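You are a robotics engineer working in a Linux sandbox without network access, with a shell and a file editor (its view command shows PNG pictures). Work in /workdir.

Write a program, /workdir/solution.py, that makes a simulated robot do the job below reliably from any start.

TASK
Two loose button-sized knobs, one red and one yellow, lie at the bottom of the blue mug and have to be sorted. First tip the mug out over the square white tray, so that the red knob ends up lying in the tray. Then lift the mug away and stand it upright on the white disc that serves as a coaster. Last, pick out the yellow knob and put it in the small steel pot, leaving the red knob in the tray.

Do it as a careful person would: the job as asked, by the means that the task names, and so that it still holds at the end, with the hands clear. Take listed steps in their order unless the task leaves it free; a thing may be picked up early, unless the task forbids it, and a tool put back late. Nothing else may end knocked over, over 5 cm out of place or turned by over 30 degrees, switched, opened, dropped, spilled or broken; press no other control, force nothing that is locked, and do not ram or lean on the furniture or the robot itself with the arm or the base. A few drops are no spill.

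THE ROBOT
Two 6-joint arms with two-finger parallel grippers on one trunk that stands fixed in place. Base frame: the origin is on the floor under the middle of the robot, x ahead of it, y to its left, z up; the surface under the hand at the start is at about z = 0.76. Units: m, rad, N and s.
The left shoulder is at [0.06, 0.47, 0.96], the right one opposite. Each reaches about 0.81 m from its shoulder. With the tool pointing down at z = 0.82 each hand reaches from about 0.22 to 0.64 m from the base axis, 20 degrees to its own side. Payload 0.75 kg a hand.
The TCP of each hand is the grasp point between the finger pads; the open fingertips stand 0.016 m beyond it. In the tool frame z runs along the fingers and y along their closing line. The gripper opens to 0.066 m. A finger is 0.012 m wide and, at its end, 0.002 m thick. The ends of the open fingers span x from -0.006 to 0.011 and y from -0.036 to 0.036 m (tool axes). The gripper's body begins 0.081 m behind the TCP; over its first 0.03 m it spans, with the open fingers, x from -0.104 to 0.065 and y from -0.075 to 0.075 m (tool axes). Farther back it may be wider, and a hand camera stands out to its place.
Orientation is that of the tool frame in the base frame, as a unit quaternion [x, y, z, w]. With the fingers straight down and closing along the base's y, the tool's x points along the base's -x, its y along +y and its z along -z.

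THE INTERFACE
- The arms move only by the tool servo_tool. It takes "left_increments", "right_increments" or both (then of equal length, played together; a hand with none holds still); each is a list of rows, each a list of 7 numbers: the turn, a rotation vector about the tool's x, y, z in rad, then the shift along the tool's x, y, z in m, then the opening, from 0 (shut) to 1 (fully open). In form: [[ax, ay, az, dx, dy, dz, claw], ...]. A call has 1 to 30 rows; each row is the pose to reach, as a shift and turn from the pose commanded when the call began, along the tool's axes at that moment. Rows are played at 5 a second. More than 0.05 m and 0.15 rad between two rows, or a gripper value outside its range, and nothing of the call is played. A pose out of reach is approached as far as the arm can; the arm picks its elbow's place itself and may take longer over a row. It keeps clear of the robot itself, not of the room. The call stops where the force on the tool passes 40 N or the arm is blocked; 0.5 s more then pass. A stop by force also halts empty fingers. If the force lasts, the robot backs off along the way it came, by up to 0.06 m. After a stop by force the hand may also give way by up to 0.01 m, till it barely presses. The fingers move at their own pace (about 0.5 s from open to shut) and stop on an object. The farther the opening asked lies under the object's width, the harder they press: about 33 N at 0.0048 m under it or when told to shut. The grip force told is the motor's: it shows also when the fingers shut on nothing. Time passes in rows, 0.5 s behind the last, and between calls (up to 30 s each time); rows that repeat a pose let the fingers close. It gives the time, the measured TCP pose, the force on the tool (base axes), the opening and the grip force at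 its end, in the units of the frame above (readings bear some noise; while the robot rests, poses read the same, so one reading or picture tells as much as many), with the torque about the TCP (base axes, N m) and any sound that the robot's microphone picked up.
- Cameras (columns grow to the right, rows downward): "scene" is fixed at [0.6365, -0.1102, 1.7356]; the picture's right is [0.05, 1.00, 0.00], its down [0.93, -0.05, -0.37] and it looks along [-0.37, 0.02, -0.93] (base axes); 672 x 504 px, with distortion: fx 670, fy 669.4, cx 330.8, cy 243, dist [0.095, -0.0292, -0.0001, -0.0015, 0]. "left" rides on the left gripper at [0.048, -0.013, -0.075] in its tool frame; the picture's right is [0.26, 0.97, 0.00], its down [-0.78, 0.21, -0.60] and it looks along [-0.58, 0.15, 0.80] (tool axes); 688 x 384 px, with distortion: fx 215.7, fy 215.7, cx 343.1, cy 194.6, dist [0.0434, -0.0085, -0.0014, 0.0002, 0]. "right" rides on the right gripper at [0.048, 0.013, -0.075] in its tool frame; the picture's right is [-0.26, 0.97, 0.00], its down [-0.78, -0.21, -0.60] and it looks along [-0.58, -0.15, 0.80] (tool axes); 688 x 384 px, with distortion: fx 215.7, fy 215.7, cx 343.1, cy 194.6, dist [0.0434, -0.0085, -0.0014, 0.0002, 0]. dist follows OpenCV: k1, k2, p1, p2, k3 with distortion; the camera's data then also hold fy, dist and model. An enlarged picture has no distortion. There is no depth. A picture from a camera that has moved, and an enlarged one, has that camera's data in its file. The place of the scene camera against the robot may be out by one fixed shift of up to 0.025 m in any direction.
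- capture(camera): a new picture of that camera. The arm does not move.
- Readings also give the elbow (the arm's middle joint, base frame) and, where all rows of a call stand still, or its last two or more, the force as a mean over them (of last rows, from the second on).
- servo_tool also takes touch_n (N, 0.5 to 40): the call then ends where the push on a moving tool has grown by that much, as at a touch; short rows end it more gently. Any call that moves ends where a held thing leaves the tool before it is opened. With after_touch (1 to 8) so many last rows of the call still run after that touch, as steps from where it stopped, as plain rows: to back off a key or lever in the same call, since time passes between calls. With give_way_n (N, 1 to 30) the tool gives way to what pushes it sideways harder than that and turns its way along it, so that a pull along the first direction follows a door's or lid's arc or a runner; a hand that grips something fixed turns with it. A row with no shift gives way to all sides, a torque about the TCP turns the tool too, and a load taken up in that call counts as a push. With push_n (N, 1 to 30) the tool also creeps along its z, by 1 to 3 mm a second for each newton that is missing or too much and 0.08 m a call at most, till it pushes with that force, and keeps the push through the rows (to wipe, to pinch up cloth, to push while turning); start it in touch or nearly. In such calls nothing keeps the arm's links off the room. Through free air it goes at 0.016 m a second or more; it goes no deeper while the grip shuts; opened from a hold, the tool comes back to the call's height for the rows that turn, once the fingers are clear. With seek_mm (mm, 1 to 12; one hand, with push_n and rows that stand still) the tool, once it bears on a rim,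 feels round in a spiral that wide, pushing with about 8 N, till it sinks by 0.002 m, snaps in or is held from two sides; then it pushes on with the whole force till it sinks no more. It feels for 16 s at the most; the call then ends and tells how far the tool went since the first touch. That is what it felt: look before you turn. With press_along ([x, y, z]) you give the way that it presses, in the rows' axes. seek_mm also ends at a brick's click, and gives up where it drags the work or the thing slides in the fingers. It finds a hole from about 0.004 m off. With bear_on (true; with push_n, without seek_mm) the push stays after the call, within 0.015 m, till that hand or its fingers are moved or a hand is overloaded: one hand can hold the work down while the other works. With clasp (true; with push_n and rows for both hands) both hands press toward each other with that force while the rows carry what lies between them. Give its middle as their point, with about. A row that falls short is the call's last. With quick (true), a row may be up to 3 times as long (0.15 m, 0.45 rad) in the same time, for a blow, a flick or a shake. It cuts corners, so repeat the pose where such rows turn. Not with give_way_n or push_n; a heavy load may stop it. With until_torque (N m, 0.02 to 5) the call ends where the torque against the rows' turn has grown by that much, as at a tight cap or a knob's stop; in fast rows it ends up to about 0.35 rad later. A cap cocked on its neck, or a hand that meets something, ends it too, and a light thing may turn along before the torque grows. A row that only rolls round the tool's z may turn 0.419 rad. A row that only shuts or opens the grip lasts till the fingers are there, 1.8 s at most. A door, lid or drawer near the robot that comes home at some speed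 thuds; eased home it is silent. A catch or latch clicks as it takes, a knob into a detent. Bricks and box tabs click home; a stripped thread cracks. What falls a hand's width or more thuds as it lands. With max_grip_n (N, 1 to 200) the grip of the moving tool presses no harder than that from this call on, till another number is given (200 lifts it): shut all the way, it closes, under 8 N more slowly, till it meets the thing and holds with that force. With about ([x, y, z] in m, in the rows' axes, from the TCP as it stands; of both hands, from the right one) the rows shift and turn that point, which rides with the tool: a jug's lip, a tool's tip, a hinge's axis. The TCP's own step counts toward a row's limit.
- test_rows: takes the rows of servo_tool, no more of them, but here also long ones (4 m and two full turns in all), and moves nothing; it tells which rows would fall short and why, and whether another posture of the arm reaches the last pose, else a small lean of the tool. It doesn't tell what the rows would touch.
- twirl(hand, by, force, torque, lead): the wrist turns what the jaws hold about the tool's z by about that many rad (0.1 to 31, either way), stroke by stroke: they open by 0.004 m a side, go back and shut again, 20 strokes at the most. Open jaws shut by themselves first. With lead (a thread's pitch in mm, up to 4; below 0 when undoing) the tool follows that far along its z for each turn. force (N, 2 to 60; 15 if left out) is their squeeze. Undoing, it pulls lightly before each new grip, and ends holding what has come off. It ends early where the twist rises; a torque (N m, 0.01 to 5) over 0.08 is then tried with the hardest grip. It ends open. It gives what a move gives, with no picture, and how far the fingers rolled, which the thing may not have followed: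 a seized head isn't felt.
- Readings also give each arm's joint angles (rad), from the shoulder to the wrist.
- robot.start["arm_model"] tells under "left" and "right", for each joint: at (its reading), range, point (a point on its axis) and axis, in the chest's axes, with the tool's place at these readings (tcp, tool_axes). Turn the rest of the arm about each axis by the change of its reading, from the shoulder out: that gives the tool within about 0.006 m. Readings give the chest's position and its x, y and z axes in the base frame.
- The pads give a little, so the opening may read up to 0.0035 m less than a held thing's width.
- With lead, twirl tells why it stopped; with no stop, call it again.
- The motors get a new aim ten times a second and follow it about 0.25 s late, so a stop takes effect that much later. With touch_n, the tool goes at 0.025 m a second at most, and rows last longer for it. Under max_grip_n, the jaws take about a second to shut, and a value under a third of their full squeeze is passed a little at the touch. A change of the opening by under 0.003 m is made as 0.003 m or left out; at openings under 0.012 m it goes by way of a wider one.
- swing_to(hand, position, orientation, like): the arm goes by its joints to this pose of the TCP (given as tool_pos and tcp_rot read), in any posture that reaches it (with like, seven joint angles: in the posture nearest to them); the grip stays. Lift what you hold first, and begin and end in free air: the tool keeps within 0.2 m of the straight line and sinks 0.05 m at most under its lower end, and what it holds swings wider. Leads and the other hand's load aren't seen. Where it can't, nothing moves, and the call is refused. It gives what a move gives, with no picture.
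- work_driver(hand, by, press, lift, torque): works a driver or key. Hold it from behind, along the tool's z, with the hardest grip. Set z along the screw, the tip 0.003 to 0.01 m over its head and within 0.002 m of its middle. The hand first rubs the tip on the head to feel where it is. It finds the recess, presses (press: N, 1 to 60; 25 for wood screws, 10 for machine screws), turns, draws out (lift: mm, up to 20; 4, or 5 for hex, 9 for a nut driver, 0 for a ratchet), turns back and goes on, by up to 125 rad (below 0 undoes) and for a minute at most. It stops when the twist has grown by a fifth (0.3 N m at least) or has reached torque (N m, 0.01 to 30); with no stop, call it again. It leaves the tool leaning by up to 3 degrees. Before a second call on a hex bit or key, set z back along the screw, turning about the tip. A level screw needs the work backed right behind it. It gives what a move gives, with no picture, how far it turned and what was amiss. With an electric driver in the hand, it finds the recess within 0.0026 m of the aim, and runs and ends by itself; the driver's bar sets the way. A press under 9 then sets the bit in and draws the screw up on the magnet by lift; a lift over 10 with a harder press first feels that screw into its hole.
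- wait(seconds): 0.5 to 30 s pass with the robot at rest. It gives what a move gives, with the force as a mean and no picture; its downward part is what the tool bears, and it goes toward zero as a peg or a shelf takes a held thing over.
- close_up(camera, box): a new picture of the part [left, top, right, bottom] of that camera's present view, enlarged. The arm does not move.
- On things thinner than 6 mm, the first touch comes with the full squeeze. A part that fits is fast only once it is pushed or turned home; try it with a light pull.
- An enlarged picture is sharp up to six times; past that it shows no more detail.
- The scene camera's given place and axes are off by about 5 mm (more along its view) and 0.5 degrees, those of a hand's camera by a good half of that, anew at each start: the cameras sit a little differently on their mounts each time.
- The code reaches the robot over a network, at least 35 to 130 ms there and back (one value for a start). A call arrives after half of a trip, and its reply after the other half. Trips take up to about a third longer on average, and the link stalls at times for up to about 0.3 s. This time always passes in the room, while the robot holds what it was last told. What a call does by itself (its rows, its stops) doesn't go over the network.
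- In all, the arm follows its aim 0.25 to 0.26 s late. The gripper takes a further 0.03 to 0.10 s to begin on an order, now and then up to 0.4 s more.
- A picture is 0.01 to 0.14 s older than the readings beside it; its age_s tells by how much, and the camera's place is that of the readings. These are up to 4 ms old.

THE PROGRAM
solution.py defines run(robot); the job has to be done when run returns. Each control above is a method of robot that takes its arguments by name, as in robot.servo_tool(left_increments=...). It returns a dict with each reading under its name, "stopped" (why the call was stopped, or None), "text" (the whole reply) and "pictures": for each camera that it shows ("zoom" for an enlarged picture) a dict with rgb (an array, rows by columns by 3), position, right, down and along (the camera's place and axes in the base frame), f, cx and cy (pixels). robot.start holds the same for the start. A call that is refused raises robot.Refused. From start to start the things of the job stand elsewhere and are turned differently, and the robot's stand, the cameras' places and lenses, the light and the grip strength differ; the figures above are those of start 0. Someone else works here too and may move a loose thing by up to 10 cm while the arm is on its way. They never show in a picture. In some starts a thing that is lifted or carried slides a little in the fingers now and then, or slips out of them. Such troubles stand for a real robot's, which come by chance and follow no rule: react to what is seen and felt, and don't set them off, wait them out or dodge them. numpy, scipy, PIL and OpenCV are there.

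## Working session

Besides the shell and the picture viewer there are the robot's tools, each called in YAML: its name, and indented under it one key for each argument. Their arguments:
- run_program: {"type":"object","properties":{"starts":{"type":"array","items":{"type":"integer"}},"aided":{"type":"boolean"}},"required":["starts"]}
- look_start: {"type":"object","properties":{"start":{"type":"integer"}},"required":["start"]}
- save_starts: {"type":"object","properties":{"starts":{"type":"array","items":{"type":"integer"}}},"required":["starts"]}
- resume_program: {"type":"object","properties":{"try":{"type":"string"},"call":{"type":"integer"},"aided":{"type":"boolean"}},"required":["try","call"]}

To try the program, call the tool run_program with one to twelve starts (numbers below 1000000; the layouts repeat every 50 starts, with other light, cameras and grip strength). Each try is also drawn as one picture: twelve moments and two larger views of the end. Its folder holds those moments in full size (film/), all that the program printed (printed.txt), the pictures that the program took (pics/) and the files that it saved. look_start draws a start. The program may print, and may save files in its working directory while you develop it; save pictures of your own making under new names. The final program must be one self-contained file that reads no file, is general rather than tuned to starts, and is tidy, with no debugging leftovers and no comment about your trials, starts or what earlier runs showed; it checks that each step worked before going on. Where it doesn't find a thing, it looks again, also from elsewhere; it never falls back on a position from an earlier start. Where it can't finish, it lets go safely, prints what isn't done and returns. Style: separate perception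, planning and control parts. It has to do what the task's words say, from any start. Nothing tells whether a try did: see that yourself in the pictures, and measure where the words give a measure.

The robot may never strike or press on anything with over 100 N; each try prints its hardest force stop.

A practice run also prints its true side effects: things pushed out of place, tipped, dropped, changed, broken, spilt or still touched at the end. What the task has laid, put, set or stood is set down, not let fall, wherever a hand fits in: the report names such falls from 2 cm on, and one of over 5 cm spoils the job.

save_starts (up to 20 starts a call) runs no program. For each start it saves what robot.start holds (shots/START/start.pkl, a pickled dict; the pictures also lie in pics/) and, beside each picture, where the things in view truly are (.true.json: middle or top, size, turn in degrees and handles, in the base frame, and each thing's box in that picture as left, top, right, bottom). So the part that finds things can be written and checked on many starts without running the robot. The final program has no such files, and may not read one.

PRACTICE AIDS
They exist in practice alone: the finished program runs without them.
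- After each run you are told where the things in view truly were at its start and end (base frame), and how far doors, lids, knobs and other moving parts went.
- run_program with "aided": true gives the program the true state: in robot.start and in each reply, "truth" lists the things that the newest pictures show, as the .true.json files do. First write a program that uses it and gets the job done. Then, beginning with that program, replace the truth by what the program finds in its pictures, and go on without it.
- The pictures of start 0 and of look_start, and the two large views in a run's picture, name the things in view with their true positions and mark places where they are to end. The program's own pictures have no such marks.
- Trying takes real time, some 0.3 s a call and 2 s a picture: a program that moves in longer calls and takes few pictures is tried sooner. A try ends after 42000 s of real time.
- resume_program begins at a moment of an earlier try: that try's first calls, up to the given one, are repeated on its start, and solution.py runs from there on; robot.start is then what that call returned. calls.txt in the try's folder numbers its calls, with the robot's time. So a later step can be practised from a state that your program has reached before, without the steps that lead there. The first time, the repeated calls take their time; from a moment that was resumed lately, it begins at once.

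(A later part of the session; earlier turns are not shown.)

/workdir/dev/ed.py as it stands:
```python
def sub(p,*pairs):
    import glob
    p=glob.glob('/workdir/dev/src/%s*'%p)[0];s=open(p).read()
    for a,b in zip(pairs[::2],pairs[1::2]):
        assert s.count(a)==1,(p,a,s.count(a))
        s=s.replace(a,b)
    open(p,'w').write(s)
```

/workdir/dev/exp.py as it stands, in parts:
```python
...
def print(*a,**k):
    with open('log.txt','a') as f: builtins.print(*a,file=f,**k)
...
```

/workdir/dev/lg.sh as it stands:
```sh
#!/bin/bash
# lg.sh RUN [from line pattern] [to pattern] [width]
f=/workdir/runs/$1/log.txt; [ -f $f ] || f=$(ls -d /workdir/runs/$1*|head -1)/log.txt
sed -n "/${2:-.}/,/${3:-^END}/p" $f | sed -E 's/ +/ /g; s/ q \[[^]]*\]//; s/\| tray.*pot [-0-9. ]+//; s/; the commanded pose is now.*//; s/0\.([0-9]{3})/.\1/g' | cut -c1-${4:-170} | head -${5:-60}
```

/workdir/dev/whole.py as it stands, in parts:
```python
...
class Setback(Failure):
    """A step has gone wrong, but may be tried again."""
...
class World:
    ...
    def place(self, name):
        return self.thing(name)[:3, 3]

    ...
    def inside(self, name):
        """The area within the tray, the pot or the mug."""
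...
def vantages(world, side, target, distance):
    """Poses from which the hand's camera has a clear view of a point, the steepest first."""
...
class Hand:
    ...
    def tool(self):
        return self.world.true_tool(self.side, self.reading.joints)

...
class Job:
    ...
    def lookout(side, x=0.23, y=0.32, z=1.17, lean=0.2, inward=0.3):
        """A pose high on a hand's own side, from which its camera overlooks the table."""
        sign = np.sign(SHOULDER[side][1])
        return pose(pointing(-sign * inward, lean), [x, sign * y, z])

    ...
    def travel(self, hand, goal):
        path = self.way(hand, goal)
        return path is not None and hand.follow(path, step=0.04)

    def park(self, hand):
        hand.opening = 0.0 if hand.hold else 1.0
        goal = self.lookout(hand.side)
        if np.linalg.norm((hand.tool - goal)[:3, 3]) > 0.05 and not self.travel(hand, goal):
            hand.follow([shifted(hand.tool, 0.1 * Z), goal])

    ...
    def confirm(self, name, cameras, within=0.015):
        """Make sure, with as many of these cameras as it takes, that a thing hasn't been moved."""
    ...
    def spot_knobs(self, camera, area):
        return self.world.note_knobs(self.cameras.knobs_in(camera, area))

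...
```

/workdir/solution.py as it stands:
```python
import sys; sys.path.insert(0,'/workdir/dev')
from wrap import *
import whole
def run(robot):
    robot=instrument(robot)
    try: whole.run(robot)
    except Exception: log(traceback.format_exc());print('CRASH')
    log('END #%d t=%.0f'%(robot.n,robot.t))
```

```bash
cd /workdir && dev/lg.sh 034_start111 'calibrate #' 'tip_mug' 150 22; dev/lg.sh 034_start110 'calibrate #' 'tip_mug' 150 9;  dev/lg.sh 034_start108 'take_knob' 'confirm' 170 22
```

```text
> calibrate #10 t=11.8 left
> confirm #10 t=11.8 tray
 look #11 scene ['tray'] -> disc,mug,pot,tray,turn mug 4.2 5.3 0.3° | mug .476 -.367 .807 t0 y54 | knob .460 -.390 .775 t0 y54 | knob .472 -.372 .775 
 r follow #12 at [ 0.23 -0.32 1.17] err [-3.5 -1.5 4.7] 1.1° w 66.1 F 13
 l follow #13 at [ .401 -.005 .834] err [ 1.2 -4.7 12.5] 1.3° w 66.1 F 30
 fingers #14 left True [-0.1 -0.6 -1.4 -0.2 -3.9 -1.1]
> calibrate #14 t=19.9 right
> confirm #14 t=19.9 tray
 look #15 scene ['tray'] -> disc,mug,pot,tray,turn mug 4.6 3.2 0.4° | mug .476 -.367 .807 t0 y54 | knob .460 -.390 .775 t0 y54 | knob .472 -.372 .775 
 look #16 left ['tray'] -> tray mug 5.3 2.2 0.5° | mug .476 -.367 .807 t0 y54 | knob .460 -.390 .775 t0 y54 | knob .472 -.372 .775 t0 y54
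 l follow #17 at [0.23 0.32 1.17] err [-3.2 3.1 3.6] 1.4° w 66.1 F 10
 r follow #18 at [ .406 -.143 .829] err [4.4 4.7 8.4] 1.1° w 66.1 F 20
 fingers #19 right True [-1. -0.1 -1.4 0.5 3.2 0.8]
> tip_mug #19 t=32.3
> calibrate #10 t=12.1 left
> confirm #10 t=12.1 tray
 look #11 scene ['tray'] -> disc,mug,pot,tray,turn mug 0.4 -5.0 0.7° | mug .382 -.313 .807 t0 y87 | knob .381 -.342 .775 t0 y88 | knob .381 -.320 .775
 r follow #12 at [ 0.23 -0.32 1.17] err [-2. -0.8 2.5] 1.0° w 66.0 F 9
 l follow #13 at [ .338 -.021 .834] err [ 3.5 -4.2 11.6] 1.4° w 66.0 F 24
 fingers #14 left True [-1.8 0.4 1.8 3.1 0.5 -1.7]
> calibrate #14 t=20.0 right
> confirm #14 t=20.0 tray
 look #15 scene ['tray'] -> disc,mug,pot,tray,turn mug -0.6 -4.1 0.7° | mug .382 -.313 .807 t0 y87 | knob .381 -.342 .775 t0 y88 | knob .381 -.320 .77
> take_knob #93 t=161.0 left
> hover #93 t=161.0 left
 l follow #94 at [ .382 -.089 .825] err [ 1. -0.1 2. ] 0.4° w 37.4 F 33
 l settle x3 #97 at [ .382 -.089 .825] err [-1.4 -0.7 1.1] 0.4° w 37.4 F 36
 look #98 left [] -> tray mug 3.1 1.0 0.5° | mug .432 .225 .809 t0 y113 | knob .322 .024 .772 t0 y-45 | knob .397 -.100 .773 t97 y-111
 knobs #99 left -> [ .399 -0.1 .772] t180 y148 | knob .322 .024 .772 t0 y-45 | knob .397 -.100 .773 t97 y-111
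 l follow #100 at [ .384 -.085 .825] err [-1. 0.7 -0.8] 0.2° w 33.6 F 33
 look #101 left [] -> tray mug 3.1 1.0 0.5° | mug .432 .225 .809 t0 y113 | knob .322 .024 .772 t0 y-45 | knob .397 -.100 .773 t97 y-111
 knobs #102 left -> [ .399 -0.1 .772] t96 y136 | knob .322 .024 .772 t0 y-45 | knob .397 -.100 .773 t97 y-111
 l follow #103 at [ 0.38 -.089 .825] err [ 0.8 0.8 -1. ] 0.2° w 37.4 F 29
 look #104 left [] -> tray mug 3.1 1.0 0.5° | mug .432 .225 .809 t0 y113 | knob .322 .024 .772 t0 y-45 | knob .397 -.100 .773 t97 y-111
 knobs #105 left -> [ .399 -0.1 .772] t180 y147 | knob .322 .024 .772 t0 y-45 | knob .397 -.100 .773 t97 y-111
 l follow #106 at [ .384 -.084 .825] err [-1.6 0.2 -1.2] 0.1° w 33.6 F 32
 look #107 left [] -> tray mug 3.1 1.0 0.5° | mug .432 .225 .809 t0 y113 | knob .322 .024 .772 t0 y-45 | knob .397 -.100 .773 t97 y-111
 knobs #108 left -> [ .399 -0.1 .772] t96 y137 | knob .322 .024 .772 t0 y-45 | knob .397 -.100 .773 t97 y-111
 l follow #109 at [ .386 -.093 .811] err [-0. 0.7 -2.4] 0.1° w 37.4 F 33
 l settle x5 #114 at [ .386 -.093 .811] err [0.6 1.3 1.3] 0.5° w 37.4 F 31
 l follow #115 at [ .397 -.099 .784] err [-0.3 -2.2 2.2] 0.4° w 37.4 F 37
 l settle x1 #116 at [ .397 -.099 .784] err [ 1.1 -0.3 -0.1] 0.0° w 37.4 F 4
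 grip .000 -> .0177
 l follow #118 at [ .384 -.092 .816] err [3. 1.1 0.4] 0.3° w 17.7 F 37
 look #119 scene [] -> disc,mug,pot,tray,turn mug 4.1 1.0 1.1° | mug .432 .225 .809 t0 y113 | knob .325 .032 .772 t0 y-44 | knob .387 -.091 .807 t97 y-118
```

```bash
cd /workdir && python3 - <<'E'
import sys; sys.path.insert(0,'/workdir/dev')
from ed import sub
sub('e_','''        self.way_back = []
        self.mug_tipped = False
''','''        self.way_back = []
        self.mug_tipped, self.pourings = False, 0
''','''    def recover(self):
''','''    def go_back(self, step, reason):
        """Take the job up again at an earlier step."""
        self.to_do = list(self.steps)[list(self.steps.values()).index(step):]
        raise Setback(reason)

    def recover(self):
''','''        self.robot.wait(seconds=1.0)
''','''        self.robot.wait(seconds=1.0)
        self.pourings += 1
''','''    def mug_is_on_disc(self):
''','''    def view_tray_from_right(self):
        """The pose farthest from the left arm in which the right hand's camera overlooks the tray."""
        options = vantages(self.world, "right", self.world.place("tray") + 0.1 * Z, 0.28)
        return min(options, key=lambda tool: tool[1, 3], default=self.lookout("right"))

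    def knobs_are_out(self):
        """Whether both knobs show in the tray, to the cameras that the mug leaves free."""
        seen = set()
        for camera, closer in (("right", False), ("scene", False), ("right", True)):
            if len(seen) < 2 and (not closer or self.travel(self.right, self.view_tray_from_right())):
                seen.update(self.spot_knobs(camera, lambda: self.world.inside("tray")))
                seen &= set(self.world.knobs)
        self.park(self.right)
        return len(seen) > 1

    def check_before_resting(self):
        """The mug is put away only once it has been emptied, or has been tipped a second time."""
        if self.pourings < 2 and not self.knobs_are_out():
            self.go_back(self.tip_mug, "the knobs don't both show in the tray")
        self.confirm("disc", ["scene", "left"])

    def mug_is_on_disc(self):
''','''DISC_HEIGHT * Z], lambda: self.confirm("disc", ["scene", "left"]))''','''DISC_HEIGHT * Z], self.check_before_resting)''',
'''            self.to_do = list(self.steps)[1:]
            raise Setback("a knob is still in the mug")
''','''            self.go_back(self.tip_mug, "a knob is still in the mug")
''','''            red, *yellow = sorted(world.knobs, key=lambda knob: knob.yellowness)
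''','''            if len(world.knobs) + potted != 2:
                continue
            red, *yellow = sorted(world.knobs, key=lambda knob: knob.yellowness)
''','''                self.to_do = list(self.steps)[2:]
                raise Setback("the mug is no longer on the disc")
''','''                self.go_back(self.rest_mug, "the mug is no longer on the disc")
''','''        viewer = self.right
        vantage = min(vantages(self.world, viewer.side, self.world.place("tray") + 0.1 * Z, 0.28), key=lambda tool: tool[1, 3])
''','''        viewer, vantage = self.right, self.view_tray_from_right()
''')
E
dev/build.sh; cat dev/build.sh; python3 -m pyflakes dev/whole.py 2>&1 | head; python3 -m pycodestyle --version 2>&1 | head -1; awk '{ if (length($0)>120) n++; if (length($0)>130) m++ } END {print n, m, NR}' dev/whole.py
python3 - <<'E'
import re,ast
s=open('/workdir/dev/whole.py').read();t=ast.parse(s)
names=set()
for n in ast.walk(t):
    if isinstance(n,(ast.FunctionDef,ast.ClassDef)): names.add(n.name)
for n in t.body:
    if isinstance(n,ast.Assign):
        for x in ast.walk(n.targets[0]):
            if isinstance(x,ast.Name): names.add(x.id)
print([n for n in sorted(names) if len(re.findall(r'\b%s\b'%n,s))<2])
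E
awk 'length($0)>120 {print FILENAME":"FNR": "length($0)}' dev/src/*.py | awk -F: '{print $1}' | uniq -c
```

```text
#!/bin/bash
# concatenate parts
cd /workdir
cat dev/src/*.py > dev/whole.py
if [ "$1" = final ]; then cp dev/whole.py solution.py; fi
python3.13: No module named pyflakes
python3.13: No module named pycodestyle
62 16 2156
[]
      3 dev/src/a_base.py
     29 dev/src/b_view.py
     19 dev/src/c_plan.py
      1 dev/src/d_control.py
     10 dev/src/e_job.py
```

```bash
cd /workdir && cp dev/whole.py /tmp/before_tidy.py && awk 'length($0)>120 {print substr(FILENAME,9,1) FNR"|"$0}' dev/src/*.py
```

```text
a35|FINGER = np.array([[0.016, -0.0012, 0.0084, 0, 0.0024], [-0.01, -0.0103, 0.0138, 0.0026, 0.0134], [-0.036, -0.0194, 0.0192, 0, 0.024],
a36|                   [-0.047, -0.026, 0.026, 0, 0.026], [-0.072, -0.026, 0.026, 0, 0.026], [-0.081, -0.026, 0.026, 0, 0.042]])
a163|KNOB_POINTS = np.vstack([ring(KNOB_RADIUS, -KNOB_HEIGHT / 2, 16)[0], ring(KNOB_TOP_RADIUS, KNOB_HEIGHT / 2 + 0.001, 16)[0]])
b31|            maps = cv2.initUndistortRectifyMap(lens, np.array(picture["dist"]), None, lens, rgb.shape[1::-1], cv2.CV_32FC1)
b110|        wall = ((pixels - self.project(wall_foot(outline.points, outline.tangents), camera)) * normals).sum(axis=1)[:, None]
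b114|        weight = np.select([kinds == LIGHT, kinds == TOP], [contrast, contrast * paired], 1) * np.exp(-0.5 * (offsets / reach) ** 2)
b116|        peak = (strength * (np.abs(np.arange(len(offsets)) - chosen[:, None]) <= 3)).argmax(axis=1).clip(1, len(offsets) - 2)
b118|        offset = offsets[peak] + 0.5 * np.clip(0.5 * (before - after) / np.minimum(before - 2 * top + after, -1e-6), -1, 1)
b120|        return pixels + offset[:, None] * normals, normals, visible & (top > 0.025) & (before > 0) & (after > 0), visible
b125|    return Outline(points, np.broadcast_to(tangents, points.shape), np.full(len(points), kind), np.full(len(points), odds))
b168|        top = (TRAY_HALF + 0.0005) * outward + np.linspace(-0.104, 0.104, 18)[:, None] * tangent + (TRAY_HEIGHT - 0.0017) * Z
b190|    return joined([*flanks(eye, MUG_RADIUS - 0.0007, np.linspace(0.01, 0.085, 8), BLUE), mug_mouth_outline(36), only(foot, faces)])
b281|    """The likeliest poses, best first, of a thing that may be in any of these attitudes anywhere in an area of the table."""
b300|    """How far the mug has to be turned about its axis for its handle to fit the picture, and how well that then fits."""
b318|    """What speaks for a fallen mug's mouth being at this end: the handle's shape, and shadings that the flat foot lacks."""
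b322|    return handle_turn(view, camera, mug)[1] / 6 + (np.clip((shades.std() - 0.18) / 0.08, -1.2, 1.2) if shows else 0) + 3 * mug[2, 2] ** 3
b354|            return ((view.project(outline.points, viewpoint(trial[:-1])) - pixels) * normals).sum(axis=1)[found] + scale * trial[-1]
b373|    twists = [np.array([0, 0, twist, 0, 0, slide]) for twist in np.arange(-8, 9) * 0.045 for slide in np.arange(-5, 16) * 0.002]
b426|            scores.append(match(view, pixels + moves[:, None], normals, np.full(len(pixels), DARK), slack * scale) / len(pixels))
b551|            spots, border = grid[np.hypot(*grid[:, :2].T) < RADII[name] - 0.011] + floor * Z, ring(RADII[name] - 0.003, top, 24)[0]
b552|        return Area(apply(self.thing(name), spots), apply(self.thing(name), border), self.screens() if name == "tray" else [])
b556|        return [apply(self.thing(name), body) for name, body in (("mug", MUG_POINTS), ("pot", POT_POINTS)) if name in self.known]
b659|        keys = ["scene"] if view.reading is None else [(view.reading.side, k) for k in ("joints", "foot", "mount", "drift")]
b660|        return np.concatenate([self.slots[key] for key in keys + list(names) + ["lean"] * ("mug" in names and self.mug_fallen)])
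b674|            return view.project(np.vstack([apply(self.thing(n, state), p.points) for n, p in parts.items()]), self.camera(view, state)).ravel()
b677|        ways, sizes, mixes = np.linalg.svd(slopes_of(shown, self.state, self.involved(view, names)) @ root, full_matrices=False)
b680|        grid = np.array(list(itertools.product(*(np.arange(-n, n + 1) * slack / s for s in spreads for n in [int(3.3 * s / slack)]))))
b690|                       state, self.state, self.covariance, self.involved(view, [name]), 0.001 if name == "disc" else 0.0003)
b706|        pixels, normals = zip(*(view.normals(outline.points, outline.tangents, self.mount(view, guess)) for guess in guesses))
b708|        result = trace(view, lambda eye: fingertip_outline(eye, view.reading.width), lambda trial: self.mount(view, trial),
b718|                and all(np.hypot(*(place[:2] - self.place(other)[:2])) > 0.75 * (RADII[name] + RADII[other]) for other in others))
b731|        places = candidates(view, self.camera(view), OUTLINES[name], attitudes, area, {"tray": 0.01, "disc": 0.005}.get(name, 0.003))
c26|HAND_PARTS = [lattice((-0.037, -0.075, -0.118), (0.031, 0.075, -0.098)), lattice((0.034, -0.027, -0.105), (0.063, 0.027, -0.078)),
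c27|              lattice((-0.12, -0.023, -0.15), (-0.04, 0.023, -0.103)), lattice((-0.035, -0.032, -0.17), (0.03, 0.032, -0.12))]
c56|        self.floors = [Obstacle(TABLE, lambda p: -np.ones(len(p))), Obstacle(TABLE + TRAY_FLOOR, lambda p: from_tray_middle(p) - wall)]
c57|        self.obstacles = [Obstacle(TABLE + TRAY_HEIGHT, lambda p: np.abs(from_tray_middle(p) - wall) - (TRAY_HALF - wall)),
c66|                               round_obstacle(middle + 0.055 * mug[:3, 0], 0.021, apply(mug, HANDLE)[:, 2].max() + 0.007)]
c84|            gaps.append((np.hypot(beside.clip(0), above.clip(0)) + np.maximum(beside, above).clip(None, 0) - radii).min())
c140|    ends = [world.joints_for(side, tool, options[0]) for tool in (start, goal) for options in [postures(side, tool)] if options]
c163|    for lean, swerve in sorted(itertools.product((-0.15, 0.1, 0.35, 0.6), (0, 0.6, -0.6)), key=lambda o: o[0] + 0.3 * abs(o[1])):
c205|    """The tool's poses and openings that rock the fallen mug on its foot, from a slanted pinch into line with the fingers."""
c208|    return [(pivot @ pose(turn((slant - rest) * hinge)) @ inverse(pivot) @ mug @ rim_grip(*place, rest), 2 * MUG_WALL + rim_span(rest))
c218|            path, points = [tool for tool, _ in raising_steps(mug, place, slant)], hand_points(RIM_OPENING + rim_span(slant))
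c222|                options.append(((slant / 0.5) ** 2 + 6 * (1 - uppermost) + max(map(strain, joints)), (side, place, slant)))
c227|    """Ways to turn the fallen mug's mouth toward an arm, with open fingers pressed astride it: the side and the path."""
c233|    for side, angle, about_face, lean in itertools.product(SHOULDER, (1.2, -1.2), (0, np.pi), (0, 0.3, -0.3, 0.6, -0.6)):
c234|        path = [backed(pose(pointing(bearing(mug[:3, 2]) + about_face + share * angle, lean), tips + share * inward), FINGERTIP[2])
c244|    """Free spots, in the tray or beside it, where the right hand can leave the mug and the left can take it, the best first."""
c252|            options.append((np.square((reach - [0.5, 0.52]).clip(0) / 0.05).sum() + np.square(max(0, 0.045 - gap) / 0.015), spot))
c348|                options.append((cost + 0.3 * (offset != 0) + 4 * max(0, 1 - min(gap, play) / 0.007) ** 2, Pinch(axes, offset, opening)))
c378|    options = [(cost + 0.1 * np.linalg.norm(turn_vector(axes @ start[:3, :3].T)) + 30 * (1 + axes[2, 2]), pose(axes, point))
d159|            for body in ([] if view.reading is hand.reading else hand.bodies()) + ([apply(hand.tool, hand.load)] if hand.hold else []):
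e191|            if "mug" not in seen and height < 0.06 or np.linalg.norm(shift[3:]) > 0.02 or np.linalg.norm(shift[:3]) > 0.3:
e210|        self.world.assume("mug", upright(apply(mug, MUG_HEIGHT / 2 * Z), bearing(mug[:3, 0])), [spread, spread, 25 * spread])
e217|        way = next(filter(None, (plan_set_down(room, hand.side, hand.tool, hand.hold.grip, *choice) for choice in choices)), None)
e300|        self.hold_mug(lambda room, grip: plan_tipping(room, hand.side, backed(self.world.thing("mug") @ grip, 0.03), grip))
e342|        return "mug" in world.known and not world.mug_fallen and np.hypot(*(world.place("mug") - world.place("disc"))[:2]) < 0.014
e377|        return self.overlook(hand, knob.centre, 0.19, choice) and knob in self.spot_knobs(hand.side, lambda: self.world.around(knob))
e405|        for middle in sorted(middles, key=lambda point: np.linalg.norm(point - (world.place("tray") + world.place("pot")) / 2)):
e448|        hand, clear = self.left, self.colours_are_clear() and np.ptp([k.centre for k in self.world.knobs], axis=0).max() > 0.03
e498|            pinch = min(options[:4], key=lambda option: round(np.linalg.norm(turn_vector(option.axes @ hand.tool[:3, :3].T)), 2))
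e522|            return min(options[:3], key=lambda option: round(np.linalg.norm(turn_vector((option[0] @ inverse(hand.tool))[:3, :3])), 2))
```

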